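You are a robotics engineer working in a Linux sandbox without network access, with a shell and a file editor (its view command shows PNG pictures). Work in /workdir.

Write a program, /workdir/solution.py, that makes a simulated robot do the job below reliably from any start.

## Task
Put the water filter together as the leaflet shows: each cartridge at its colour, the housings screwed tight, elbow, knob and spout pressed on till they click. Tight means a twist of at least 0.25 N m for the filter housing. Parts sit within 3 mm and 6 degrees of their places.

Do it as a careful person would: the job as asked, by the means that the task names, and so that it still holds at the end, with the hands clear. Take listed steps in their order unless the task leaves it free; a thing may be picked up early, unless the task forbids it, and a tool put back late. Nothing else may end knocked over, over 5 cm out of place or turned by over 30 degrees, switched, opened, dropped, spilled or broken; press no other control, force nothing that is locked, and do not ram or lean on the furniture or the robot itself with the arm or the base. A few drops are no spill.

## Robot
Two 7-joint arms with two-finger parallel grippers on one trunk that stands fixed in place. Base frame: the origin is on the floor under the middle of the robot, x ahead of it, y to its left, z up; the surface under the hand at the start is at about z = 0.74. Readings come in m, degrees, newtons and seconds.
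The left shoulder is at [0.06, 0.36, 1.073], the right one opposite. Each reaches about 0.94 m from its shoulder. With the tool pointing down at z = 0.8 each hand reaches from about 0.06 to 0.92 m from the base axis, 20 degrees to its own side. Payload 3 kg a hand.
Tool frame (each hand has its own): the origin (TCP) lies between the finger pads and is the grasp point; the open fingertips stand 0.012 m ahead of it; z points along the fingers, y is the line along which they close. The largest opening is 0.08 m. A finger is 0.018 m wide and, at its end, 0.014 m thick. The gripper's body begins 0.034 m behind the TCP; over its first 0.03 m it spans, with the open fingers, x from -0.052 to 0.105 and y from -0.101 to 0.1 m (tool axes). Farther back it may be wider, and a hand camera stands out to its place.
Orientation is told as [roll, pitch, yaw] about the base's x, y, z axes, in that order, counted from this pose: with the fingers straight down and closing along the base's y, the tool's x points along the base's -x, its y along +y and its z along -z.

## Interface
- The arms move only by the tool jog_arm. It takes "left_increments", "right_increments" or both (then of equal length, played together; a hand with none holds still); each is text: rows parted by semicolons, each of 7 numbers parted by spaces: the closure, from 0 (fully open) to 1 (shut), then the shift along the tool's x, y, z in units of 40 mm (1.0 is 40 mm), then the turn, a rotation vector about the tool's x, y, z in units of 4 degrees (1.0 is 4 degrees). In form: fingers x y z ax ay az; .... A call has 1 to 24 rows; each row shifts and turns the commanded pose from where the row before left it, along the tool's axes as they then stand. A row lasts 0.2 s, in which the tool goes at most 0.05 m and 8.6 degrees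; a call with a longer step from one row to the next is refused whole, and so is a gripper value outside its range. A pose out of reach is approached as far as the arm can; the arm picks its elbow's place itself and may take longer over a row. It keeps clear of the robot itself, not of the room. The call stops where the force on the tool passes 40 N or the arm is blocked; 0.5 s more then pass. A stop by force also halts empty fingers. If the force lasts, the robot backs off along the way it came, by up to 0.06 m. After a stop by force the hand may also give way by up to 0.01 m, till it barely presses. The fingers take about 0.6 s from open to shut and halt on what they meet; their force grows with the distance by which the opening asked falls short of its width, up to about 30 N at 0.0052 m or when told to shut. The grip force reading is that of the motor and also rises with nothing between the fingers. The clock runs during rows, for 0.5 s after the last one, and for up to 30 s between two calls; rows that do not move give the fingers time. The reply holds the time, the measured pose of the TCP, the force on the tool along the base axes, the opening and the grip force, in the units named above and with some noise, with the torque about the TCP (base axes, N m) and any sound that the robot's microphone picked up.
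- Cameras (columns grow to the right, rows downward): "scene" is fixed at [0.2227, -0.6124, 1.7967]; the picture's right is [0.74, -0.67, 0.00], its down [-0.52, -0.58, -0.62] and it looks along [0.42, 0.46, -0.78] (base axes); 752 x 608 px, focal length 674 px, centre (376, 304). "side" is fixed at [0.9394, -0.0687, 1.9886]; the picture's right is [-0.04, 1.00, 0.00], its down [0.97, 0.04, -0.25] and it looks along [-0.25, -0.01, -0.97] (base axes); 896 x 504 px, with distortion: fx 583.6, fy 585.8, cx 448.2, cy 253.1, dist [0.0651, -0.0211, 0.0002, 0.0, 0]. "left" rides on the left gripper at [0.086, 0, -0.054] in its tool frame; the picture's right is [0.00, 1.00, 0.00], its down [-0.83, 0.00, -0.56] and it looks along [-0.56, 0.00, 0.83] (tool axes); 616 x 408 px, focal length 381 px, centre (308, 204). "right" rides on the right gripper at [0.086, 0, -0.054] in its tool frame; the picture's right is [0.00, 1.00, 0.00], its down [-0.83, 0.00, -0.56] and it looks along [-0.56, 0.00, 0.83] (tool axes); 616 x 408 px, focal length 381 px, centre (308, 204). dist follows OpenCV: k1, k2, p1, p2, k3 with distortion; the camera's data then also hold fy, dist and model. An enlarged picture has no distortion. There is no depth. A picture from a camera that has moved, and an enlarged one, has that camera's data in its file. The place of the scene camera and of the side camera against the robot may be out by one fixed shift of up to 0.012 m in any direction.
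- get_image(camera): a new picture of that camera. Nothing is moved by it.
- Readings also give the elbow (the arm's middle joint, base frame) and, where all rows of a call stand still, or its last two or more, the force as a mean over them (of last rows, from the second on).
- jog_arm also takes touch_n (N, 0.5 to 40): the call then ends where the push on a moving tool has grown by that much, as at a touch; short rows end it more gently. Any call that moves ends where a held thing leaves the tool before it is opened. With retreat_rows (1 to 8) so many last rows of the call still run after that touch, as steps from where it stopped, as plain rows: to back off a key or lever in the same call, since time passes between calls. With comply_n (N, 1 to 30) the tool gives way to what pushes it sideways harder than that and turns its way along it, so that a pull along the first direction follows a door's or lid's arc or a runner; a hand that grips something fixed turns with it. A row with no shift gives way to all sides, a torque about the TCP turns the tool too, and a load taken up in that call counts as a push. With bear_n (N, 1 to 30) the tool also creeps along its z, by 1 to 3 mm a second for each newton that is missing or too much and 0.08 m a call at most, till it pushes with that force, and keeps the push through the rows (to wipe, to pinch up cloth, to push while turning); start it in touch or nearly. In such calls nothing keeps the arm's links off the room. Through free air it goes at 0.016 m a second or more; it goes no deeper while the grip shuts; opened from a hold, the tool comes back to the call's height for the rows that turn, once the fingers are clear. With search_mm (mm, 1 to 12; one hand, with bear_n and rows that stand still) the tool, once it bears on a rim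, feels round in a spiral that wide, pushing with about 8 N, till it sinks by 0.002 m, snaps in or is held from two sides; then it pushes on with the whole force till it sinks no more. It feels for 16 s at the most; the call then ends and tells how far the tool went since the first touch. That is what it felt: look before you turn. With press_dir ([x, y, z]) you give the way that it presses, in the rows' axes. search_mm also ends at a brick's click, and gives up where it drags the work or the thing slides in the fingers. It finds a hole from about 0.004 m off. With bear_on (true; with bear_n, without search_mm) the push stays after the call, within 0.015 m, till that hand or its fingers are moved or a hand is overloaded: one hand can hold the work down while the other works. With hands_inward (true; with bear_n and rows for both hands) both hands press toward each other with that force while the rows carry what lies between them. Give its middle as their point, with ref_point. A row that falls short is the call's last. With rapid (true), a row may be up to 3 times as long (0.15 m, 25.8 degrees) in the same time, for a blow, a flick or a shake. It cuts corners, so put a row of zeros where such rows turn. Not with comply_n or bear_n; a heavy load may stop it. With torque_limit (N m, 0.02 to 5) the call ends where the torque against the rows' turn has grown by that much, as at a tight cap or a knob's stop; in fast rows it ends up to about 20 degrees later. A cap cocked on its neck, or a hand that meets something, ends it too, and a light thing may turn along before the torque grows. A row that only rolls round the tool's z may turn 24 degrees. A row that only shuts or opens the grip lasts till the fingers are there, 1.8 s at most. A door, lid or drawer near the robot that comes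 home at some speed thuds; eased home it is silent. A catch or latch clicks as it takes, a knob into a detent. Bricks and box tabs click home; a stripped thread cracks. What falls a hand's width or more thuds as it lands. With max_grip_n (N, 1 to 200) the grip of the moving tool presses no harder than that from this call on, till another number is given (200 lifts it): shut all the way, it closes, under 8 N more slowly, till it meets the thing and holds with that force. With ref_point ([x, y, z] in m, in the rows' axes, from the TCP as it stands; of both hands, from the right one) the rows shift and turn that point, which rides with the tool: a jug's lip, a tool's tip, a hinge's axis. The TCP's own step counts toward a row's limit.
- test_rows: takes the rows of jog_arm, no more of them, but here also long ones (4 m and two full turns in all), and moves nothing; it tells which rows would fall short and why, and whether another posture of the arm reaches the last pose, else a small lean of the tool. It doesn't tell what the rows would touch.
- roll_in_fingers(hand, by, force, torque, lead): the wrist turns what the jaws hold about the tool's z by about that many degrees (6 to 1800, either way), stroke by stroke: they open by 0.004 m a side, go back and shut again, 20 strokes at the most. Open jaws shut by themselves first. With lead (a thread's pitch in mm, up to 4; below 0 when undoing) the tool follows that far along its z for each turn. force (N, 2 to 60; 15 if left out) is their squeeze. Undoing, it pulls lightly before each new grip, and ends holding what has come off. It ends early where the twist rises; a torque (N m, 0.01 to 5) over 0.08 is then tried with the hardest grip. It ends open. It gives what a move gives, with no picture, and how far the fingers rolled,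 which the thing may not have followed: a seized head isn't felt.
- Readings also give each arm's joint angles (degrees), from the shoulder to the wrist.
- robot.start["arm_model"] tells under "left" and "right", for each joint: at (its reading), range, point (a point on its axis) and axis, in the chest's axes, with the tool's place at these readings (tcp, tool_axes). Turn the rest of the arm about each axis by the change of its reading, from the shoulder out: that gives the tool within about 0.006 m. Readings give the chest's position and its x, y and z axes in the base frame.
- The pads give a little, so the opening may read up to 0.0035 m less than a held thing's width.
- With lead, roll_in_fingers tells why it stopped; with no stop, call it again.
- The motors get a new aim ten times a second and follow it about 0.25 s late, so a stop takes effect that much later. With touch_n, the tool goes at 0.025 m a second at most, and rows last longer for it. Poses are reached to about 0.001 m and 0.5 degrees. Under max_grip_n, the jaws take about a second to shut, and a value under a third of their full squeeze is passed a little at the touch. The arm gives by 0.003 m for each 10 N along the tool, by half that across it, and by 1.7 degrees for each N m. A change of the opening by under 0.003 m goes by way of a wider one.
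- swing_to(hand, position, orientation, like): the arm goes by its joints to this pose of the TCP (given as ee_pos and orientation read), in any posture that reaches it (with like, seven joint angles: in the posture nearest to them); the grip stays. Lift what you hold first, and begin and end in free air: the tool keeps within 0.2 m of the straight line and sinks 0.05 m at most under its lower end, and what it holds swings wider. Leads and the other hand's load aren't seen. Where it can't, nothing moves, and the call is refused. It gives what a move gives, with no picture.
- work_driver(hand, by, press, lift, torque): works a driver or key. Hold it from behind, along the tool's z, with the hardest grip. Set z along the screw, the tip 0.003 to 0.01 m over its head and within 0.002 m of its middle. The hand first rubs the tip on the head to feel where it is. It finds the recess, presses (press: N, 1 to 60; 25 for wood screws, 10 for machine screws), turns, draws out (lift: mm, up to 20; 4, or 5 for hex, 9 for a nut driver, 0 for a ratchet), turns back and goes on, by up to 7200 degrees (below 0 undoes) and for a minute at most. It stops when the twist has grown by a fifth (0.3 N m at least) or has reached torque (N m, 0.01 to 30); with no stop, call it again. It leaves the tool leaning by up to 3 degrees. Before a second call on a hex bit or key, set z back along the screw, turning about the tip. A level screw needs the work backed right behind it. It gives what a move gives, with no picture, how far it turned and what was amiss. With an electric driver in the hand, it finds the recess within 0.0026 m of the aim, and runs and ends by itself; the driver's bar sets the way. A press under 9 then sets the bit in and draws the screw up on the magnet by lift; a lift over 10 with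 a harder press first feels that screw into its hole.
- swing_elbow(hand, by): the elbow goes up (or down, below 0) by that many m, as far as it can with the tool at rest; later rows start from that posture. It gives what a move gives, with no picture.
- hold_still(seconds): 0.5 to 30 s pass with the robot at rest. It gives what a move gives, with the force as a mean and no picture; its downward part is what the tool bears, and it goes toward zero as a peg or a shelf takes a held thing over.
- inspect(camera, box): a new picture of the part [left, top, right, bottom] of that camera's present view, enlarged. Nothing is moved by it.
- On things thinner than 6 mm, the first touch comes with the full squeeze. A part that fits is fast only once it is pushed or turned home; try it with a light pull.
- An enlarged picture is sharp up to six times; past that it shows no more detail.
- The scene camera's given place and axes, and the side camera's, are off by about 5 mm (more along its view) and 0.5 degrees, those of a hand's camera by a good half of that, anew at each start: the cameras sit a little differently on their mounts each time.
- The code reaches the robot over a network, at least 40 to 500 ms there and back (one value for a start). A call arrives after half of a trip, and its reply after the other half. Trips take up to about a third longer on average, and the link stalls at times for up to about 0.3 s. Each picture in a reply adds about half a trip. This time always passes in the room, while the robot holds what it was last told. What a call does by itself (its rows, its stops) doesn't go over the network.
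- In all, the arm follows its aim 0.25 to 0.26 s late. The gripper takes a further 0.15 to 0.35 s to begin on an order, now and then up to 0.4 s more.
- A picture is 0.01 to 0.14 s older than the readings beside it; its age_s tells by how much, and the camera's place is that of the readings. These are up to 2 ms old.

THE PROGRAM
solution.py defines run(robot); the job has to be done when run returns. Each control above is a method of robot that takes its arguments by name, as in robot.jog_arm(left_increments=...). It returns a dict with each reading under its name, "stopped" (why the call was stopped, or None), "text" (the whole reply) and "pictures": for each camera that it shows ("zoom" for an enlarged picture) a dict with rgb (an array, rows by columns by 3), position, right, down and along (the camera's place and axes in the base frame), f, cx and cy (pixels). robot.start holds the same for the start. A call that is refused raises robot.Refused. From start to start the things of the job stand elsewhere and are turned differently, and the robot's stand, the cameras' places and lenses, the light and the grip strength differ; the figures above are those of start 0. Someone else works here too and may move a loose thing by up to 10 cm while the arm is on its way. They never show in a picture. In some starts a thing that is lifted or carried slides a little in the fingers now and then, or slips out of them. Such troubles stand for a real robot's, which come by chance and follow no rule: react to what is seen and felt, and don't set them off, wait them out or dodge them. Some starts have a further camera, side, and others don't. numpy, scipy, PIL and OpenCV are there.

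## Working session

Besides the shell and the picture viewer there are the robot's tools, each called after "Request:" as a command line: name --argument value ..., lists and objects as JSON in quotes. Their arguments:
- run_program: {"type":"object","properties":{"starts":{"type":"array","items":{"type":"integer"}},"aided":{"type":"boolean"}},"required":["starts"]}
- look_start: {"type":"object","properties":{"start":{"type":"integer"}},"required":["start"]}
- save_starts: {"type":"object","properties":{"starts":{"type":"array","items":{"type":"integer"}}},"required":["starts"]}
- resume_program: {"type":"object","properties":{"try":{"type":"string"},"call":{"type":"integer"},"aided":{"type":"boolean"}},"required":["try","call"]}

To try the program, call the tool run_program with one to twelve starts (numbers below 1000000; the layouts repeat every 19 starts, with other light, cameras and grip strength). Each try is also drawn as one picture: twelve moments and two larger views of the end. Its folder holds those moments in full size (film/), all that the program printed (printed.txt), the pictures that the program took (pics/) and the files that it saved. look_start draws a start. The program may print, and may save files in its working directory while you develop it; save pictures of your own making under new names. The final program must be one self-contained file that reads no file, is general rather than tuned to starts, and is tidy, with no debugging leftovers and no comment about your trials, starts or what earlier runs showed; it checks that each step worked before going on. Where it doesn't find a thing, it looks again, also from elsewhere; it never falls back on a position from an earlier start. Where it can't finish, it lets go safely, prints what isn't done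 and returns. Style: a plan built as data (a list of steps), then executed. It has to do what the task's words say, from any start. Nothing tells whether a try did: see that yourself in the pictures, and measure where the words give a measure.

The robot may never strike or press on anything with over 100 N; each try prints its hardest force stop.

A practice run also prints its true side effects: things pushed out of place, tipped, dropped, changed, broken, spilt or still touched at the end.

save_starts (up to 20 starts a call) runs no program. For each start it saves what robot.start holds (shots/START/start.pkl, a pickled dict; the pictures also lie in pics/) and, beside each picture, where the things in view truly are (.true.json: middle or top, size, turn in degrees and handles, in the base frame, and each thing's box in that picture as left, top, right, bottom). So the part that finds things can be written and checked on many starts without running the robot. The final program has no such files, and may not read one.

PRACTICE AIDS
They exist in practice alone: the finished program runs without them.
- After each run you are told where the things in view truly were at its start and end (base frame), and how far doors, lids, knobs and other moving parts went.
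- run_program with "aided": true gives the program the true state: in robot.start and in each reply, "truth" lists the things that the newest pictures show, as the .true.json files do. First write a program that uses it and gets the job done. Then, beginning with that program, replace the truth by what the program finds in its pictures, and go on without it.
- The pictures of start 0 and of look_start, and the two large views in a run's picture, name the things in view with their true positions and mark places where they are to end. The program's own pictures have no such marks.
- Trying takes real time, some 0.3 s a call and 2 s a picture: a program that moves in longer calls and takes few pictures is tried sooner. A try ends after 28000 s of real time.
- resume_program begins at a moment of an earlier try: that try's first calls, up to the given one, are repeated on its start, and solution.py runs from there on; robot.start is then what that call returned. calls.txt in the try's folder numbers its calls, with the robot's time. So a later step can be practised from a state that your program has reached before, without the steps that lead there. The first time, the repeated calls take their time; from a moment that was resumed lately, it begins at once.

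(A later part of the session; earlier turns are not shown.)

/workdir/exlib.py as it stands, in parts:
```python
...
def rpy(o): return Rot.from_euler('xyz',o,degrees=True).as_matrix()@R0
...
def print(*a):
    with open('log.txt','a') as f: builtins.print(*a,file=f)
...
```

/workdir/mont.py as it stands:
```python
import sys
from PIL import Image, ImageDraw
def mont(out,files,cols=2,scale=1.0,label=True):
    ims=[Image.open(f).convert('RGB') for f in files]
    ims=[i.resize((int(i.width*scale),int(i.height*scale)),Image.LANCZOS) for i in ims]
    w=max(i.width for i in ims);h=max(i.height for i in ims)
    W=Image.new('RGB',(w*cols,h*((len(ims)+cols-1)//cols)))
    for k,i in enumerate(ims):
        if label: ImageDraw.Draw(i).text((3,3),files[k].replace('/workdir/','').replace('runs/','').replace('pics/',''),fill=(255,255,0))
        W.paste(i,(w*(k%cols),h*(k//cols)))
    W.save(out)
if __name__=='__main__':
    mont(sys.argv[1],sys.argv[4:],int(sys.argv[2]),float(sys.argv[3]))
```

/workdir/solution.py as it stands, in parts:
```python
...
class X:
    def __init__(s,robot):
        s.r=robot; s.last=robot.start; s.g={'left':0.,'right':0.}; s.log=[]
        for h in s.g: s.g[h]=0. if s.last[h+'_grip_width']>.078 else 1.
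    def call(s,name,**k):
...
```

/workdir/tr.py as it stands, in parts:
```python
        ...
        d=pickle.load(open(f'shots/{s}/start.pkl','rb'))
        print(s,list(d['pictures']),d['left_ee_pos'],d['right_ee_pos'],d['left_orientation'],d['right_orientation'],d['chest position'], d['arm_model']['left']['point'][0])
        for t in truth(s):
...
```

```bash
cd /workdir; d=$(ls -d runs/* | tail -1); ls $d/pics | grep png | tr '\n' ' '; cat $d/log.txt | cut -c1-420 | sed 's/the force on the tool changed.*got/TOUCH/'; tail -3 $d/calls.txt
```

```text
000_left.png 000_right.png 000_scene.png 000_side.png 008_left.png 013_left.png 018_left.png 019_zoom.png 021_left.png 025_side.png 032_left.png 037_left.png 042_left.png 043_zoom.png 046_left.png 049_side.png 058_right.png 063_right.png 070_right.png 074_right.png 075_zoom.png 077_right.png 078_zoom.png 079_side.png 082_right.png 083_zoom.png 084_side.png 087_right.png 088_zoom.png 089_side.png 092_right.png 093_zoom.png 094_side.png 097_right.png 098_zoom.png 099_side.png go [ 499.2 -501.5 1049.9] [0.2, -0.1, 0.1] F [0.1, -0.9, -0.4] M [0.0, -0.02, 0.0] w 0.0798 0.1 t 1.9 ["right joints allow a turn about the tool's z of: [140.0, -200.0]"]
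[0.815 0.247 0.76 ]
go [815.6 246.4 869.2] [0.0, 0.0, 0.0] F [0.2, -0.2, 0.3] M [0.04, 0.02, 0.02] w 0.08 0.1 t 4.4 ["left joints allow a turn about the tool's z of: [230.0, -120.0]"]
fine [815. 247. 793.] [[-0.5, 0.5, 0.1], [-0.5, 0.2, -0.0], [-0.2, -0.7, 1.1], [0.9, 0.2, -0.2]]
go [813.9 246.8 768.3] [0.0, 0.0, 0.0] F [-0.3, 0.8, 1.0] M [0.01, 0.04, -0.01] w 0.08 0.0 t 10.8 ["left joints allow a turn about the tool's z of: [230.0, -120.0]"]
grip [813.9 246.8 768.2] [0.0, 0.0, 0.0] F [0.05, -0.04, -0.17] M [-0.03, -0.01, 0.01] w 0.055 35.1 t 12.7 ["left joints allow a turn about the tool's z of: [230.0, -120.0]"]
go [814.7 247.9 848.1] [0.0, 0.1, 0.1] F [1.2, 0.0, -1.0] M [0.05, -0.02, -0.02] w 0.055 34.9 t 14.0 ["left joints allow a turn about the tool's z of: [230.0, -120.0]"]
go [745.9 -20.6 849.4] [0.1, 0.0, 0.1] F [0.1, 1.5, -0.3] M [-0.02, 0.06, -0.02] w 0.055 34.9 t 16.6 ["left joints allow a turn about the tool's z of: [250.0, -100.0]"]
fine [745.  -22.  806.5] [[-0.2, -0.6, 1.3], [-0.1, 0.1, 0.0]]
ring down [744.1 -22.2 791.9] [0.0, 0.0, 0.0] F [0.9, 1.0, -4.3] M [-0.02, -0.05, -0.05] w 0.055 35.2 t 21.4 ["left joints allow a turn about the tool's z of: [250.0, -100.0]", "stopped in row 1 (left hand): TOUCH"]
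grip [745.2 -21.9 793.4] [0.0, 0.0, 0.0] F [0.05, 0.06, 0.2] M [0.02, -0.03, 0.0] w 0.0658 0.1 t 23.5 ["left joints allow a turn about the tool's z of: [250.0, -100.0]"]
go [745.  -22.6 892.6] [0.0, 0.0, 0.0] F [0.6, -0.9, -0.2] M [0.0, 0.02, -0.01] w 0.0658 0.0 t 24.9 ["left joints allow a turn about the tool's z of: [250.0, -100.0]"]
TRUTH [('sealing ', [0.745, -0.022, 0.786], 92.0, 17), ('thimble ', [0.851, -0.031, 0.754], 94.0, 0), ('water fi', [0.717, -0.022, 0.768], -90.0, 0), ('leaflet', [0.987, -0.022, 0.873], -90.0, 0)]
go [658.9 326.  932.1] [-0.1, 0.0, 0.0] F [-0.3, -0.4, 0.3] M [-0.01, 0.01, 0.02] w 0.0658 0.0 t 28.0 ["left joints allow a turn about the tool's z of: [250.0, -120.0]"]
fine [658. 327. 866.] [[-1.0, 0.6, 0.3], [-0.5, 0.0, -1.0], [0.6, 0.4, 0.1], [0.6, 0.3, 0.1]]
go [657.7 327.8 830.8] [0.0, 0.0, 0.0] F [0.3, -0.2, 0.6] M [0.0, -0.06, 0.01] w 0.0658 0.0 t 34.9 ["left joints allow a turn about the tool's z of: [250.0, -150.0]"]
grip [657.8 327.5 831.2] [0.0, 0.0, 0.0] F [-0.07, -0.15, 0.01] M [0.02, -0.02, -0.03] w 0.0352 35.2 t 36.8 ["left joints allow a turn about the tool's z of: [250.0, -150.0]"]
go [657.4 328.  910.6] [0.0, 0.1, 0.0] F [0.2, 0.5, -1.0] M [0.0, 0.04, 0.03] w 0.0352 35.0 t 38.0 ["left joints allow a turn about the tool's z of: [250.0, -150.0]"]
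go [746.1 -22.6 921.3] [0.1, -0.1, 0.0] F [0.4, 0.1, -0.9] M [-0.02, 0.04, 0.03] w 0.0352 34.9 t 41.2 ["left joints allow a turn about the tool's z of: [250.0, -90.0]"]
fine [745. -22. 879.] [[-1.6, 0.4, -0.9], [-0.3, -0.1, -0.5]]
cart down [744.5 -22.4 857.1] [0.1, 0.0, 0.0] F [0.0, -0.5, 0.3] M [0.06, -0.03, 0.03] w 0.0352 34.5 t 46.4 ["left joints allow a turn about the tool's z of: [250.0, -100.0]", "stopped in row 1 (left hand): TOUCH"]
grip [744.5 -22.4 857.1] [0.1, 0.0, 0.0] F [0.28, 0.46, 0.31] M [0.03, -0.01, -0.04] w 0.0663 0.0 t 48.1 ["left joints allow a turn about the tool's z of: [250.0, -100.0]"]
go [744.8 -22.  956.3] [0.1, 0.0, 0.0] F [0.0, 0.6, -0.9] M [0.0, 0.01, -0.01] w 0.0663 0.2 t 49.5 ["left joints allow a turn about the tool's z of: [250.0, -90.0]"]
TRUTH [('sealing ', [0.745, -0.022, 0.786], 92.0, 17), ('mineral ', [0.744, -0.023, 0.821], 66.0, 0), ('thimble ', [0.851, -0.031, 0.754], 94.0, 0), ('water fi', [0.717, -0.022, 0.768], -90.0, 0), ('leaflet', [0.987, -0.022, 0.873], -90.0, 0)]
go [ 498.5  450.2 1048.3] [-0.1, -0.1, 0.0] F [0.1, -0.1, -0.5] M [0.03, 0.03, 0.0] w 0.0663 0.1 t 53.4 ["left joints allow a turn about the tool's z of: [240.0, -130.0]"]
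go [ 709.9 -356.9  945.7] [0.0, 0.0, 0.0] F [-1.1, 0.3, 0.2] M [0.02, -0.01, 0.01] w 0.0798 0.0 t 56.4 ["right joints allow a turn about the tool's z of: [150.0, -240.0]"]
fine [ 712. -355.  881.] [[1.3, 1.4, -0.5], [0.4, 0.9, 0.9], [0.0, -0.5, -0.1], [0.0, -0.5, -0.1]]
go [ 711.8 -354.3  845.2] [0.0, 0.0, 0.0] F [0.1, -0.5, 0.4] M [0.01, 0.0, 0.0] w 0.0798 0.0 t 63.9 ["right joints allow a turn about the tool's z of: [150.0, -240.0]"]
grip [ 711.7 -354.4  845.3] [0.0, 0.0, 0.1] F [-0.04, -0.11, 0.11] M [0.01, -0.02, -0.02] w 0.0552 35.1 t 66.0 ["right joints allow a turn about the tool's z of: [150.0, -240.0]"]
go [ 712.1 -354.5  994.9] [0.0, 0.1, 0.0] F [-0.9, 0.0, -1.2] M [0.03, 0.05, 0.01] w 0.0552 35.4 t 67.5 ["right joints allow a turn about the tool's z of: [150.0, -220.0]"]
go [744.9 -23.4 990.4] [-0.1, 0.0, 0.0] F [0.6, -0.6, -0.2] M [0.04, 0.05, 0.0] w 0.0552 34.9 t 70.6 ["right joints allow a turn about the tool's z of: [100.0, -250.0]"]
fine [745. -22. 973.] [[0.1, 1.0, -0.2], [0.2, 1.0, -0.2], [0.7, 0.1, 0.1], [-0.1, -0.4, 0.2]]
fine [745. -22. 894.] [[2.0, 1.4, 1.1], [-0.1, 0.2, -0.3]]
hous down [744.8 -21.9 885.1] [0.0, 0.0, 0.1] F [0.2, 0.3, -0.8] M [-0.05, -0.04, 0.01] w 0.0552 35.2 t 79.6 ["right joints allow a turn about the tool's z of: [100.0, -250.0]", "stopped in row 1 (right hand): TOUCH"]
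TRUTH [('sealing ', [0.744, -0.021, 0.776], 90.0, 0), ('mineral ', [0.744, -0.023, 0.821], 66.0, 0), ('thimble ', [0.851, -0.031, 0.754], 94.0, 0), ('filter h', [0.745, -0.022, 0.842], -97.0, 0), ('water fi', [0.717, -0.022, 0.768], -90.0, 0), ('leaflet', [0.987, -0.022, 0.873], -90.0, 0)]
roll [744.9 -21.8 882.8] [-0.3, -0.2, -0.3] F [-0.15, 0.0, -0.04] M [0.0, 0.01, 0.01] w 0.0704 0.2 t 109.7 ['fingers rolled: 360.0', 'strokes: 3']
TRUTH [('sealing ', [0.744, -0.021, 0.776], 90.0, 0), ('mineral ', [0.744, -0.023, 0.821], 66.0, 0), ('thimble ', [0.851, -0.031, 0.754], 94.0, 0), ('filter h', [0.745, -0.022, 0.839], -98.0, 0), ('water fi', [0.717, -0.022, 0.768], -90.0, 0), ('leaflet', [0.987, -0.022, 0.873], -90.0, 0)]
roll [744.5 -21.8 879.8] [-0.3, 0.1, 0.0] F [0.03, 0.23, -0.06] M [0.02, -0.04, -0.02] w 0.0701 0.1 t 141.0 ['fingers rolled: 360.0', 'strokes: 3']
TRUTH [('sealing ', [0.744, -0.021, 0.776], 90.0, 0), ('mineral ', [0.744, -0.023, 0.821], 66.0, 0), ('thimble ', [0.851, -0.031, 0.754], 94.0, 0), ('filter h', [0.745, -0.022, 0.836], -98.0, 0), ('water fi', [0.717, -0.022, 0.768], -90.0, 0), ('leaflet', [0.987, -0.022, 0.873], -90.0, 0)]
roll [744.9 -21.9 877. ] [0.0, 0.4, -0.4] F [-0.01, 0.18, -0.13] M [0.02, 0.03, 0.01] w 0.07 0.0 t 171.4 ['fingers rolled: 360.0', 'strokes: 3']
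TRUTH [('sealing ', [0.744, -0.021, 0.776], 90.0, 0), ('mineral ', [0.744, -0.023, 0.821], 66.0, 0), ('thimble ', [0.851, -0.031, 0.754], 94.0, 0), ('filter h', [0.745, -0.022, 0.833], -99.0, 0), ('water fi', [0.717, -0.022, 0.768], -90.0, 0), ('leaflet', [0.987, -0.022, 0.873], -90.0, 0)]
roll [744.2 -21.9 876.9] [0.0, 0.3, -3.5] F [-0.02, 0.23, -0.13] M [-0.01, 0.01, 0.01] w 0.0696 0.0 t 185.6 ['fingers rolled: 1.0', 'strokes: 2', 'stopped: the twist at the wrist rose to the torque asked for']
TRUTH [('sealing ', [0.744, -0.022, 0.776], 90.0, 0), ('mineral ', [0.745, -0.023, 0.821], 66.0, 0), ('thimble ', [0.851, -0.031, 0.754], 94.0, 0), ('filter h', [0.745, -0.022, 0.833], -105.0, 0), ('water fi', [0.717, -0.022, 0.768], -90.0, 0), ('leaflet', [0.987, -0.022, 0.873], -90.0, 0)]
80 185.8 s get_image
81 186.2 s inspect
82 186.6 s get_image
```

```bash
cd /workdir; d=runs/006_start11; python3 mont.py view/m.png 4 0.8 $d/pics/0{08,13,18,21,37,42,46,58,63,74,78,98}*.png; ps aux --sort=-%cpu | head -4 | cut -c1-150
```

```text
USER       PID %CPU %MEM    VSZ   RSS TTY      STAT START   TIME COMMAND
root         1  0.4  0.3  65256 12880 ?        S<Ll 14:09   0:08 /process_api --firecracker-init --addr 0.0.0.0:2024 --max-ws-buffer-size 32768 --bloc
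root       676  0.3  0.0      0     0 ?        I    14:09   0:05 [kdamond.0]
```

View /workdir/view/m.png

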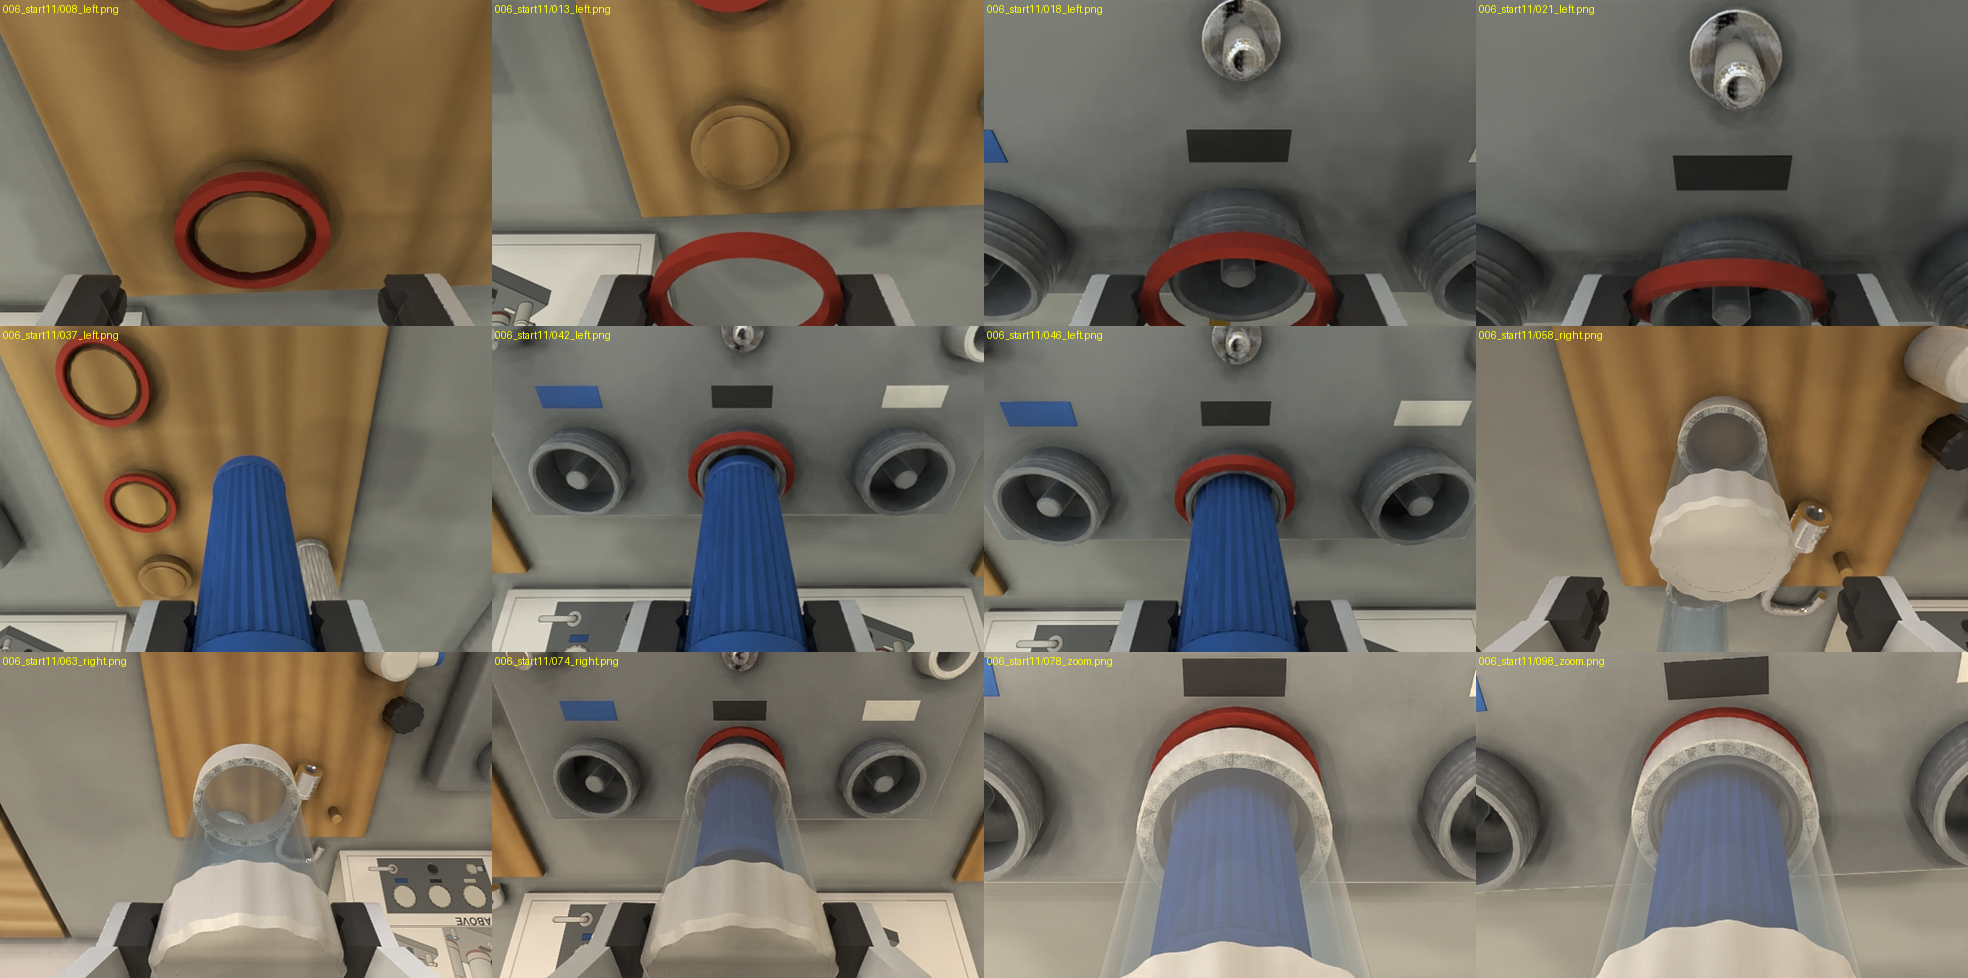

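```bash
cd /workdir; python3 - <<'E'
import pickle,numpy as np
exec(open('exlib.py').read().split('import builtins')[0])
for f in ('runs/004_start12/log.pkl','runs/006_start11/log.pkl'):
  L=pickle.load(open(f,'rb'))
  for p in L:
    h=p['cam']
    if p['box'] is not None or h not in('left','right'): continue
    r=p['read'];R=rpy(r[h+'_orientation']);t=np.array(r[h+'_ee_pos'])
    print(h,np.round(R.T@(p['position']-t)*1e3,1),np.round(R.T@p['right'],4),np.round(R.T@p['along'],4),r[h+'_orientation'],r[h+'_joint angles'])
P=pickle.load(open('shots/0/start.pkl','rb'))['pictures']['scene']
def onz(p,u,z): d=p['along']+p['right']*(u[0]-p['cx'])/p['f']+p['down']*(u[1]-p['cy'])/p['f']; return p['position']+d*(z-p['position'][2])/d[2]
print(onz(P,(383,298),.793),onz(P,(248,281),.763))
E
```

```text
left [ 85.8  -0.2 -53.8] [-0.0014  1.     -0.0013] [-5.620e-01  2.000e-04  8.271e-01] [-0.1, 17.1, 0.1] [26.1, 64.4, 7.9, 26.9, 1.6, 103.7, 30.7]
left [ 86.1  -0.2 -53.9] [-1.1e-03  1.0e+00 -5.0e-04] [-5.627e-01 -2.000e-04  8.266e-01] [-0.1, -29.1, -0.3] [50.9, 20.2, -13.7, 123.9, -45.5, 18.2, 80.0]
left [ 85.8  -0.  -53.8] [-0.0018  1.     -0.0011] [-5.621e-01 -1.000e-04  8.271e-01] [-2.3, -3.7, -46.5] [12.3, 26.9, 16.1, 98.5, -4.7, 52.9, -17.2]
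left [ 86.   -0.2 -53.8] [-1.4e-03  1.0e+00 -9.0e-04] [-0.5628  0.      0.8266] [-3.9, 0.5, 32.1] [31.8, 32.6, 4.2, 87.4, -0.3, 56.7, 67.5]
left [ 85.9   0.  -53.8] [-1.5e-03  1.0e+00 -5.0e-04] [-5.622e-01 -4.000e-04  8.270e-01] [-0.1, -1.1, -89.8] [8.8, 39.6, 21.5, 80.3, -14.1, 62.4, -57.6]
left [ 85.9  -0.1 -53.7] [-0.0016  1.     -0.0016] [-5.624e-01  4.000e-04  8.269e-01] [0.2, 17.5, -0.1] [2.2, 28.9, 3.7, 83.1, -0.3, 85.5, 5.6]
left [ 86.2  -0.3 -54.2] [-1.7e-03  1.0e+00  7.0e-04] [-0.562  -0.0016  0.8272] [0.2, -31.8, -0.2] [-1.2, 3.0, -2.4, 144.6, -109.6, -2.1, 106.4]
right [ 86.5  -0.5 -55.1] [-0.0017  1.     -0.0016] [-5.619e-01  4.000e-04  8.271e-01] [-0.3, 17.4, -0.2] [4.4, 24.2, -2.3, 83.3, 1.4, 89.9, 2.2]
right [ 86.   -0.3 -54.8] [-1.7e-03  1.0e+00 -4.0e-04] [-5.612e-01 -6.000e-04  8.277e-01] [1.2, -19.2, -72.5] [32.0, 20.9, -7.5, 104.2, -19.6, 57.9, 108.2]
right [ 86.   -0.5 -54.7] [-2.000e-03  9.999e-01 -3.000e-04] [-0.5626 -0.0009  0.8267] [0.0, -25.8, 16.5] [37.3, -18.1, -48.3, 161.8, -10.3, 7.6, -18.8]
left [ 85.7   0.3 -54. ] [ 0.0015  1.     -0.0014] [-0.5631  0.002   0.8264] [0.0, 0.0, 0.0] [7.2, 60.2, 2.0, 65.7, -2.1, 54.1, 9.5]
left [ 85.9  -0.2 -54.5] [-2.0e-04  1.0e+00 -1.4e-03] [-0.5649  0.0009  0.825 ] [0.0, 0.1, 0.1] [7.1, 54.7, 2.0, 67.2, -2.0, 58.2, 9.4]
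left [ 86.   -0.1 -53.8] [ 0.0015  1.     -0.0013] [-0.5632  0.0019  0.8263] [0.0, 0.0, 0.0] [27.3, 65.4, 3.5, 54.1, -3.6, 60.7, 30.5]
left [ 85.8   0.1 -56. ] [ 0.0016  1.     -0.001 ] [-0.5639  0.0018  0.8259] [0.0, 0.0, 0.0] [27.3, 66.7, 3.4, 53.9, -3.6, 59.6, 30.5]
left [ 86.2   0.1 -54. ] [ 0.0013  1.     -0.0014] [-0.5631  0.002   0.8264] [0.0, 0.0, 0.0] [3.9, 25.1, -0.8, 116.9, 0.5, 38.1, 2.9]
left [ 85.9   0.1 -54.3] [ 0.0013  1.     -0.0016] [-0.5647  0.0021  0.8253] [0.0, 0.1, 0.0] [3.9, 20.3, -0.8, 116.4, 0.4, 43.3, 2.8]
left [ 86.4  -0.1 -53.8] [ 0.0014  1.     -0.0017] [-0.5631  0.0023  0.8264] [0.0, 0.0, 0.0] [27.0, 58.4, 3.9, 55.8, -3.7, 65.9, 30.6]
left [ 86.1  -0.1 -53.7] [ 0.0013  1.     -0.0012] [-0.5639  0.0018  0.8259] [0.1, 0.0, 0.0] [27.1, 60.1, 3.8, 56.1, -3.8, 63.9, 30.7]
right [ 85.9   0.  -55.2] [ 0.0016  1.     -0.0012] [-0.563   0.0019  0.8264] [0.0, 0.0, 0.0] [2.6, 31.1, -2.3, 103.9, 1.7, 45.1, -0.6]
right [ 85.6   0.  -55.7] [ 0.0015  1.     -0.0018] [-0.5646  0.0022  0.8254] [0.0, 0.1, 0.0] [2.7, 22.0, -2.5, 100.0, 1.1, 58.2, -0.2]
right [ 85.8   0.2 -54.9] [ 0.0017  1.     -0.0016] [-0.563   0.0022  0.8265] [0.0, 0.0, 0.0] [24.0, 46.7, 3.7, 62.8, -2.8, 70.6, 27.4]
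right [ 85.6   0.  -55. ] [-1.0e-04  1.0e+00 -1.7e-03] [-0.5633  0.0013  0.8262] [0.0, 0.0, 0.1] [24.0, 51.1, 3.5, 66.8, -3.0, 62.2, 27.5]
right [ 85.8   0.5 -55.1] [ 4.0e-04  1.0e+00 -1.6e-03] [-0.5633  0.0015  0.8263] [0.0, 0.0, 0.1] [24.1, 51.7, 3.4, 67.0, -3.1, 61.3, 27.6]
right [ 85.4  -0.  -55. ] [ 0.      1.     -0.0017] [-0.5634  0.0016  0.8261] [-0.3, -0.2, -0.3] [24.8, 51.9, 2.3, 67.0, -2.5, 61.0, 27.8]
right [ 85.5   0.1 -55.3] [ 8.0e-04  1.0e+00 -1.4e-03] [-0.5624  0.0016  0.8268] [-0.3, 0.1, 0.0] [25.1, 52.3, 2.0, 66.6, -2.0, 61.3, 27.2]
right [ 85.9   0.1 -55.2] [ 1.0e-04  1.0e+00 -1.3e-03] [-0.5626  0.0012  0.8268] [0.0, 0.4, -0.4] [25.0, 52.7, 1.9, 66.4, -1.5, 61.3, 27.3]
right [ 85.8   0.3 -55.3] [ 0.001   1.     -0.0018] [-0.5635  0.002   0.8262] [0.0, 0.3, -3.5] [25.4, 52.4, 1.4, 66.9, -1.0, 60.9, 30.2]
[ 0.77902441 -0.01380435  0.793     ] [0.6229501  0.21888878 0.763     ]
```

```bash
mkdir -p /workdir/src; cd /workdir/src; cat > 10_geometry.py <<'E'
"""Puts the water filter together as its leaflet shows.

Everything is found with the two hand cameras, by fitting the outlines of the parts' known shapes.
PLAN lists the leaflet's steps.  Each step is repeated until the part is seen (and, where the task
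asks for it, felt) to be home: find it, choose a hand and a grasp, carry it, fit it, check it.
A part that cannot go home in one move is first stood upright on a free spot.

Poses are 4 x 4 matrices in the robot's base frame, in metres; shapes are written in millimetres.
"""
from dataclasses import dataclass, field

import cv2
import numpy as np
from scipy.spatial.transform import Rotation

MM = 1e-3
TABLE = 0.74
X, Y, Z = np.eye(3)
POINTING_DOWN = np.diag([-1.0, 1.0, -1.0, 1.0])


class Trouble(Exception):
    """A move or a check went wrong; the step may be tried again."""


# ---------------------------------------------------------------------------------------- geometry

def norm(v):
    return np.linalg.norm(v, axis=-1)


def unit(v):
    v = np.asarray(v, float)
    return v / (norm(v)[..., None] + 1e-12)


def dot(a, b):
    return np.einsum("...i,...i->...", a, b)


def frame(position=(0, 0, 0), axes=np.eye(3)):
    position, axes = np.asarray(position, float), np.asarray(axes, float)
    pose = np.zeros(np.broadcast_shapes(position.shape[:-1], axes.shape[:-2]) + (4, 4))
    pose[..., :3, :3], pose[..., :3, 3], pose[..., 3, 3] = axes, position, 1
    return pose


def spin(vector):
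    """The turn by a rotation vector in radians."""
    vector = np.asarray(vector, float)
    axes = Rotation.from_rotvec(vector.reshape(-1, 3)).as_matrix()
    return frame(axes=axes.reshape(vector.shape + (3,)))


def turn(axis, degrees):
    return spin(np.radians(np.asarray(degrees, float))[..., None] * axis)


def turn_vector(pose):
    axes = pose[..., :3, :3]
    return Rotation.from_matrix(axes.reshape(-1, 3, 3)).as_rotvec().reshape(axes.shape[:-1])


def inverse(pose):
    axes = np.swapaxes(pose[..., :3, :3], -1, -2)
    return frame(-(axes @ pose[..., :3, 3:])[..., 0], axes)


def origin(pose):
    return pose[..., :3, 3]


def rotated(pose, vectors):
    return np.asarray(vectors, float) @ np.swapaxes(pose[..., :3, :3], -1, -2)


def placed(pose, points):
    points = np.asarray(points, float)
    return rotated(pose, points) + (origin(pose)[..., None, :] if points.ndim > 1 else origin(pose))


def moved(pose, by):
    return frame(by) @ pose


def about(point, rotation):
    return frame(point) @ rotation @ frame(-np.asarray(point))


def blend(a, b, share):
    share = np.asarray(share, float)[..., None]
    axes = (spin(share * turn_vector(b @ inverse(a))) @ a)[..., :3, :3]
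    return frame(origin(a) + share * (origin(b) - origin(a)), axes)


def angle(a, b):
    return np.degrees(np.arccos(np.clip(dot(unit(a), unit(b)), -1, 1)))


def wrapped(degrees):
    return (degrees + 180) % 360 - 180


def heading(pose):
    return np.degrees(np.arctan2(pose[..., 1, 0] - pose[..., 0, 1], pose[..., 0, 0] + pose[..., 1, 1]))


def tilt(pose):
    return angle(pose[..., :3, 2], Z)


def grid(*ranges):
    return np.stack(np.meshgrid(*ranges, indexing="ij"), -1).reshape(-1, len(ranges))


class Solids:
    """Rods (end, end, radius) and boxes (pose, half sizes)."""

    def __init__(self, rods=(), boxes=()):
        self.rods, self.boxes = list(rods), list(boxes)

    def __add__(self, other):
        return Solids(self.rods + other.rods, self.boxes + other.boxes)

    def at(self, pose):
        return Solids([(placed(pose, a), placed(pose, b), r) for a, b, r in self.rods],
                      [(pose @ box, half) for box, half in self.boxes])

    def distance(self, points, horizon=0.1):
        """Signed distance from each point to the nearest solid, up to the horizon."""
        flat = np.ascontiguousarray(points.reshape(-1, 3).T, np.float32)
        nearest = np.full(flat.shape[1], horizon, np.float32)
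        if not flat.size:
            return nearest.reshape(points.shape[:-1])
        low, high = flat.min(1) - horizon, flat.max(1) + horizon
        for a, b, radius in self.rods:
            if (np.minimum(a, b) - radius > high).any() or (np.maximum(a, b) + radius < low).any():
                continue
            offset = flat - np.float32((a + b) / 2)[:, None]
            along = np.float32(unit(b - a)) @ offset
            side = np.sqrt(np.maximum(np.einsum("ij,ij->j", offset, offset) - along ** 2, 0)) - np.float32(radius)
            end = np.abs(along) - np.float32(norm(b - a) / 2)
            outside = np.sqrt(np.maximum(side, 0) ** 2 + np.maximum(end, 0) ** 2)
            np.minimum(nearest, outside + np.minimum(np.maximum(side, end), 0), out=nearest)
        for box, half in self.boxes:
            span = np.abs(box[:3, :3]) @ half
            if (origin(box) - span > high).any() or (origin(box) + span < low).any():
                continue
            over = np.abs(np.float32(box[:3, :3].T) @ (flat - np.float32(origin(box))[:, None]))
            over -= np.float32(half)[:, None]
            inside = np.minimum(over.max(0), 0)
            np.maximum(over, 0, out=over)
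            np.minimum(nearest, np.sqrt(np.einsum("ij,ij->j", over, over)) + inside, out=nearest)
        return nearest.reshape(points.shape[:-1])

    def hide(self, points, eye, grow=-0.4 * MM):
        """Which of the points lie behind a solid, seen from the eye."""
        rays = eye - points
        hidden = np.zeros(rays.shape[:-1], bool)
        for a, b, radius in self.rods:
            axis, offset = unit(b - a), points - a
            height, rise = offset @ axis, rays @ axis + 1e-12
            across = dot(rays, rays) - rise ** 2 + 1e-12
            mixed = dot(offset, rays) - height * rise
            root = mixed ** 2 - across * (dot(offset, offset) - height ** 2 - (radius + grow) ** 2)
            width = np.sqrt(np.maximum(root, 0))
            ends = (-grow - height) / rise, (norm(b - a) + grow - height) / rise
            enter = np.maximum((-mixed - width) / across, np.minimum(*ends))
            leave = np.minimum((-mixed + width) / across, np.maximum(*ends))
            hidden |= (root > 0) & (np.maximum(enter, 0) < np.minimum(leave, 1))
        for box, half in self.boxes:
            offset, step = (points - origin(box)) @ box[:3, :3], rays @ box[:3, :3] + 1e-12
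            faces = (-half - grow - offset) / step, (half + grow - offset) / step
            enter, leave = np.minimum(*faces).max(-1), np.maximum(*faces).min(-1)
            hidden |= np.maximum(enter, 0) < np.minimum(leave, 1)
        return hidden


def block(xs, ys, zs, pose=np.eye(4)):
    """A box between the given bounds in millimetres."""
    bounds = np.array([xs, ys, zs], float) * MM
    return pose @ frame(bounds.mean(1)), np.abs(bounds[:, 1] - bounds[:, 0]) / 2


def upright_rod(x, y, bottom, top, radius):
    return np.array([x, y, bottom]) * MM, np.array([x, y, top]) * MM, radius * MM

E
cat > 30_arm.py <<'E'

# -------------------------------------------------------------------------------------------- arms

FULL_OPENING = 0.08
FINGERTIP = 0.012
CAMERA_MOUNT = frame([0.086, 0, -0.054], np.array([[0, 1, 0], [-0.8272, 0, -0.5619], [-0.5619, 0, 0.8272]]).T)


def balls(radius, xs, ys, zs):
    centres = grid(xs, ys, zs)
    return np.column_stack([centres, np.full(len(centres), radius)]) * MM


FINGER = np.vstack([balls(3, [-6, 0, 6], [3, 11], [9]), balls(5, [-4.5, 4.5], [5, 9.5], [2.5, -5]),
                    balls(8, [-3, 3], [14], [-14]), balls(8, [-3, 3], [18], [-24])])
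PALM = np.vstack([balls(17, [-3, 3], np.linspace(-85, 85, 13), [-51]),
                  balls(30, [0], np.linspace(-78, 78, 7), [-82]),
                  balls(32, [0], [-80, -45, 45, 75], [-118]),
                  balls(8, [-46, -34], [-10, 0, 10], [-46]), balls(9, [-45], [-9, 9], [-58, -70, -80]),
                  balls(20, [93], [0], [-64]), balls(11, [72], [0], [-76]), balls(11, [55], [0], [-86]),
                  balls(12, [40], [0], [-94]), balls(52, [0], [0], [-140, -175]), balls(62, [0], [0], [-225])])


def finger_balls(opening):
    one = FINGER + [0, opening / 2, 0, 0]
    return np.vstack([one, one * [1, -1, 1, 1]])


def gaps(solids, poses, cloud):
    """The least gap between the solids and a cloud of balls, for each of the cloud's poses."""
    return (solids.distance(placed(poses, cloud[:, :3])) - cloud[:, 3]).min(-1)


def lean_and_roll(tool):
    """Splits the tool's attitude into a roll about the vertical (degrees) and a lean after it."""
    attitude = tool @ POINTING_DOWN
    roll = heading(attitude)
    return turn_vector(attitude @ turn(Z, -roll)), roll


class Linkage:
    """Forward and inverse kinematics of one arm."""

    def __init__(self, model, chest):
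        self.known = np.radians(model["at"])
        self.limits = np.radians(model["range"])
        self.points, self.axes = np.array(model["point"]) + chest, unit(model["axis"])
        self.tool = frame(np.array(model["tcp"]) + chest, unit(model["tool_axes"]).T)
        self.shoulder = self.points[0]
        self.cross = np.array([np.cross(np.eye(3), axis) for axis in self.axes])
        self.limits += np.radians([[8, -8], [5, -5], [8, -8], [38, -8], [8, -8], [8, -8], [10, -10]])

    def forward(self, joints):
        """The tool's pose and the joints' points and axes."""
        change = (joints - self.known)[..., None, None]
        turns = np.eye(3) + np.sin(change) * self.cross + (1 - np.cos(change)) * (self.cross @ self.cross)
        links = frame(self.points - (turns @ self.points[..., None])[..., 0], turns)
        pose, points, axes = frame(np.zeros(joints.shape[:-1] + (3,))), [], []
        for i in range(7):
            pose = pose @ links[..., i, :, :]
            points.append(placed(pose, self.points[i]))
            axes.append(rotated(pose, self.axes[i]))
        return pose @ self.tool, np.stack(points, -2), np.stack(axes, -2)

    def natural(self, tools):
        """A plain, elbow-up posture near each pose."""
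        wrist = placed(tools, [0, 0, -0.2]) - self.shoulder
        bearing = np.degrees(np.arctan2(wrist[:, 1], wrist[:, 0]))
        joints = np.tile([0.0, 15, 0, 110, 0, 55, 0], (len(tools), 1))
        joints[:, 0] = bearing * self.axes[0, 2]
        last = (lean_and_roll(tools)[1] - bearing) * np.sign(self.axes[6] @ self.tool[:3, 2] * -1)
        middle = np.degrees(self.limits[6].mean())
        joints[:, 6] = middle + wrapped(last - middle)
        return np.radians(joints)

    def solve(self, tools, joints=None, rounds=30):
        """Joint angles for each pose, and which poses they reach."""
        joints = self.natural(tools) if joints is None else joints.copy()
        for i in range(rounds + 1):
            pose, points, axes = self.forward(joints)
            error = np.hstack([origin(tools) - origin(pose), 0.3 * turn_vector(tools @ inverse(pose))])
            if i == rounds:
                return joints, norm(error) < 0.7 * MM
            jacobian = np.concatenate([np.cross(axes, origin(pose)[:, None] - points), 0.3 * axes], -1)
            jacobian *= np.where((joints <= self.limits[:, 0]) | (joints >= self.limits[:, 1]), 0.3, 1)[..., None]
            relax = -joints * [0, 0, 0.2, 0, 0, 0, 0] * (i < rounds - 12)
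            error -= (relax[:, None] @ jacobian)[:, 0]
            normal = np.swapaxes(jacobian, 1, 2) @ jacobian + 3e-4 * np.eye(6)
            step = (jacobian @ np.linalg.solve(normal, error[..., None]))[..., 0] + relax
            step /= np.maximum(np.abs(step).max(1, keepdims=True) / 0.35, 1)
            joints = np.clip(joints + step, *self.limits.T)

    def forearm_gap(self, joints, solids):
        points = self.forward(joints)[1]
        shares = np.array([0, 0.2, 0.4, 0.7])[:, None]
        centres = points[:, None, 5] * (1 - shares) + points[:, None, 3] * shares
        return (solids.distance(centres, 0.2) - [0.085, 0.09, 0.08, 0.07]).min(1)

    def strain(self, joints):
        """Grows for postures near a limit, a stretched elbow or a straight wrist."""
        degrees = np.degrees(joints)
        room = np.degrees(np.minimum(joints - self.limits[:, 0], self.limits[:, 1] - joints))
        return ((np.clip(1 - room / 18, 0, 1) ** 2).sum(1) + np.clip(1 - degrees[:, 5] / 25, 0, 1.5)
                + (degrees[:, 4] / 70) ** 2 + (degrees[:, 2] / 60) ** 2)


class Arm:
    """One arm: its readings, its commanded pose, and the calls that move it."""

    def __init__(self, robot, name, readings):
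        self.robot, self.name, self.readings = robot, name, readings
        self.linkage = Linkage(robot.start["arm_model"][name], np.array(robot.start["chest position"]))
        self.side = np.sign(self.linkage.shoulder[1])
        self.aim = self.tool
        self.closure = 0.0
        self.lens = np.eye(4)
        self.home = frame(self.linkage.shoulder + [0.29, 0.04 * self.side, 0.05]) @ POINTING_DOWN

    def read(self, what):
        return np.array(self.readings[f"{self.name}_{what}"], float)

    @property
    def tool(self):
        axes = Rotation.from_euler("xyz", self.read("orientation"), degrees=True).as_matrix()
        return frame(self.read("ee_pos"), axes) @ POINTING_DOWN

    @property
    def opening(self):
        return float(self.read("grip_width"))

    @property
    def joints(self):
        return np.radians(self.read("joint angles"))

    def rows(self, start, poses, closure=None):
        """The jog rows, as text, that lead from the start through the poses."""
        steps = inverse(np.array([start, *poses[:-1]])) @ np.array(poses)
        numbers = np.column_stack([np.full(len(steps), self.closure if closure is None else closure),
                                   origin(steps) / 0.04, np.degrees(turn_vector(steps)) / 4])
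        return {f"{self.name}_increments": "; ".join(" ".join(f"{v:.5f}" for v in row) for row in numbers)}

    def play(self, poses, rest=0, **options):
        """Goes through the poses, one a row, and rests for some rows.  Returns the last reply."""
        poses = list(poses) + [poses[-1]] * rest
        for first in range(0, len(poses), 24):
            batch = poses[first:first + 24]
            reply = self.robot.jog_arm(**self.rows(self.aim, batch), **options)
            self.readings.update(reply)
            astray = norm(origin(self.tool) - origin(batch[-1])) > 0.012
            if reply["stopped"] or astray or "bear_n" in options:
                self.aim = self.tool
                break
            self.aim = batch[-1]
        return reply

    def line(self, goal, stride=0.04, twist=8.0):
        """Evenly spaced poses from the commanded pose to the goal."""
        count = max(norm(origin(goal) - origin(self.aim)) / stride,
                    np.degrees(norm(turn_vector(goal @ inverse(self.aim)))) / twist, 1)
        count = int(np.ceil(count))
        return blend(self.aim, goal, np.arange(1, count + 1) / count)

    def go(self, goal, stride=0.04, rest=0, **options):
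        return self.play(self.line(goal, stride), rest, **options)

    def grip(self, opening, **options):
        self.closure = float(np.clip(1 - opening / FULL_OPENING, 0, 1))
        return self.play([self.aim], **options)

    def course(self, goal, joints, height):
        """Poses that lead to the goal, crossing at the height or above and rolling as the wrist allows."""
        start = self.aim
        swept = lean_and_roll(self.linkage.forward(np.linspace(self.joints, joints, 24))[0])[1]
        (lean, roll), (goal_lean, goal_roll) = lean_and_roll(start), lean_and_roll(goal)
        rolled = wrapped(np.diff(swept)).sum()
        rolled += wrapped(goal_roll - roll - rolled)
        a, b = origin(start).copy(), origin(goal).copy()
        a[2], b[2] = max(a[2], height), max(b[2], height)
        count = int(np.ceil(max(norm(b - a) / 0.047, np.hypot(rolled, np.degrees(norm(goal_lean - lean))) / 8.1, 1)))
        share = np.arange(1, count + 1)[:, None] / count
        across = (frame(a + share * (b - a)) @ spin(lean + share * (goal_lean - lean))
                  @ turn(Z, roll + share[:, 0] * rolled) @ POINTING_DOWN)
        rise, sink = a[2] - origin(start)[2], b[2] - origin(goal)[2]
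        up = moved(start, np.linspace(0, rise, int(np.ceil(rise / 0.04)) + 1)[1:, None] * Z)
        down = moved(goal, np.linspace(sink, 0, int(np.ceil(sink / 0.035)) + 1)[1:, None] * Z)
        return np.concatenate([up, across, down])

E
cd /workdir; cat > ex.py <<'E'
import pickle
SURVEY=[((-.30,.10,.45),(-.02,.10)),((-.22,.0,.18),(0,0)),((-.11,.16,.25),(0,0)),((-.08,.03,.30),(0,0)),
        ((-.10,.12,.45),(.02,.40)),((-.10,.33,.44),(.10,.36)),((-.07,.44,.42),(.06,.15)),((-.42,.32,.44),(-.18,.33))]
def aimed(eye,target):
    along=unit(target-eye);right=unit(np.cross(Z,along));return frame(eye,np.stack([right,np.cross(along,right),along],-1))@inverse(CAMERA_MOUNT)
def run(robot):
    rd=dict(robot.start);arms=[Arm(robot,h,rd) for h in('left','right')]
    T=robot.start['truth'];B=[t['centre'] for t in T if t['name']=='water filter base'];B=np.array(B[0] if B else [.767,-.022,0]);B[2]=.74
    log=[];msg=[]
    def go(a,goal,h=1.0):
        q,ok=a.linkage.solve(goal[None]);r=a.play(a.course(goal,q[0],h),1)
        msg.append((a.name,bool(ok[0]),np.degrees(q[0]).round().tolist(),a.read('joint angles').round().tolist(),(1e3*(origin(a.tool)-origin(goal))).round(1).tolist(),r['stopped'],r['time']))
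    go(arms[1],arms[1].home)
    for a in arms:
        for e,t in SURVEY:
            eye=B+np.array(e)*[1,a.side,1];tg=B+[t[0],t[1]*a.side,.02]
            c=aimed(eye+np.linspace(0,.2,21)[:,None]*unit((a.linkage.shoulder-eye)*[1,1,0]),tg)
            q,ok=a.linkage.solve(c);go(a,c[np.argmax(ok&(q[:,3]>np.radians(52)))],.9)
            r=robot.get_image(camera=a.name);log.append(dict(r['pictures'][a.name],hand=a.name,tool=a.tool,opening=a.opening,truth=r['truth']))
        go(a,a.home)
    pickle.dump(log,open('log.pkl','wb'));open('log.txt','w').write('\n'.join(map(str,msg)))
E
cat src/10_geometry.py src/30_arm.py ex.py > solution.py; python3 - <<'E'
import pickle,time
exec(open('solution.py').read())
class R: start=pickle.load(open('shots/0/start.pkl','rb'))
L=pickle.load(open('runs/004_start12/log.pkl','rb'))
for h in('left','right'):
    a=Arm(R,h,dict(R.start))
    for p in L:
        if p['cam']==h and p['box'] is None:
            a.readings.update(p['read']);T=a.tool;q,ok=a.linkage.solve(T[None])
            print(h,(1e3*(origin(a.linkage.forward(a.joints)[0])-origin(T))).round(1),ok,np.degrees(q[0]).round(),a.read('joint angles').round())
t=time.time();q,ok=a.linkage.solve(frame([.7,-.2,.8])@turn(Z,np.arange(720)/2)@turn(Y,-30)@POINTING_DOWN);print(time.time()-t,ok.mean())
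E
```

```text
left [ 0.5  0.3 -0.3] [False] [26. 56.  5. 44.  4. 97. 30.] [ 26.  64.   8.  27.   2. 104.  31.]
left [ 0.2 -1.1  0.8] [ True] [ 43.  20.  -5. 123. -51.  20.  83.] [ 51.  20. -14. 124. -46.  18.  80.]
left [ 0.3  0.1 -0.6] [ True] [ 26.  26.   0.  99.   4.  53. -23.] [ 12.  27.  16.  98.  -5.  53. -17.]
left [-0.1 -0.6 -0.2] [ True] [35. 32.  0. 88.  2. 57. 66.] [32. 33.  4. 87. -0. 57. 68.]
left [0.2 0.1 0.4] [ True] [ 25.  38.   0.  81.   1.  61. -66.] [  9.  40.  22.  80. -14.  62. -58.]
left [ 0.1 -0.4 -0.3] [ True] [ 5. 29.  0. 83.  1. 86.  5.] [ 2. 29.  4. 83. -0. 86.  6.]
left [ 0.2 -0.1 -0.2] [ True] [  2.   3.  18. 157.  47. -15. -29.] [  -1.    3.   -2.  145. -110.   -2.  106.]
right [ 0.2 -0.6  0.4] [ True] [ 3. 24.  0. 83.  1. 90.  3.] [ 4. 24. -2. 83.  1. 90.  2.]
right [ 0.1 -0.3 -0. ] [ True] [ 29.  21.  -4. 104. -21.  58. 109.] [ 32.  21.  -8. 104. -20.  58. 108.]
right [ 0.2 -0.1 -0.5] [ True] [  0. -13.  -1. 160.  40.  11. -55.] [ 37. -18. -48. 162. -10.   8. -19.]
0.15624547004699707 0.9944444444444445
```

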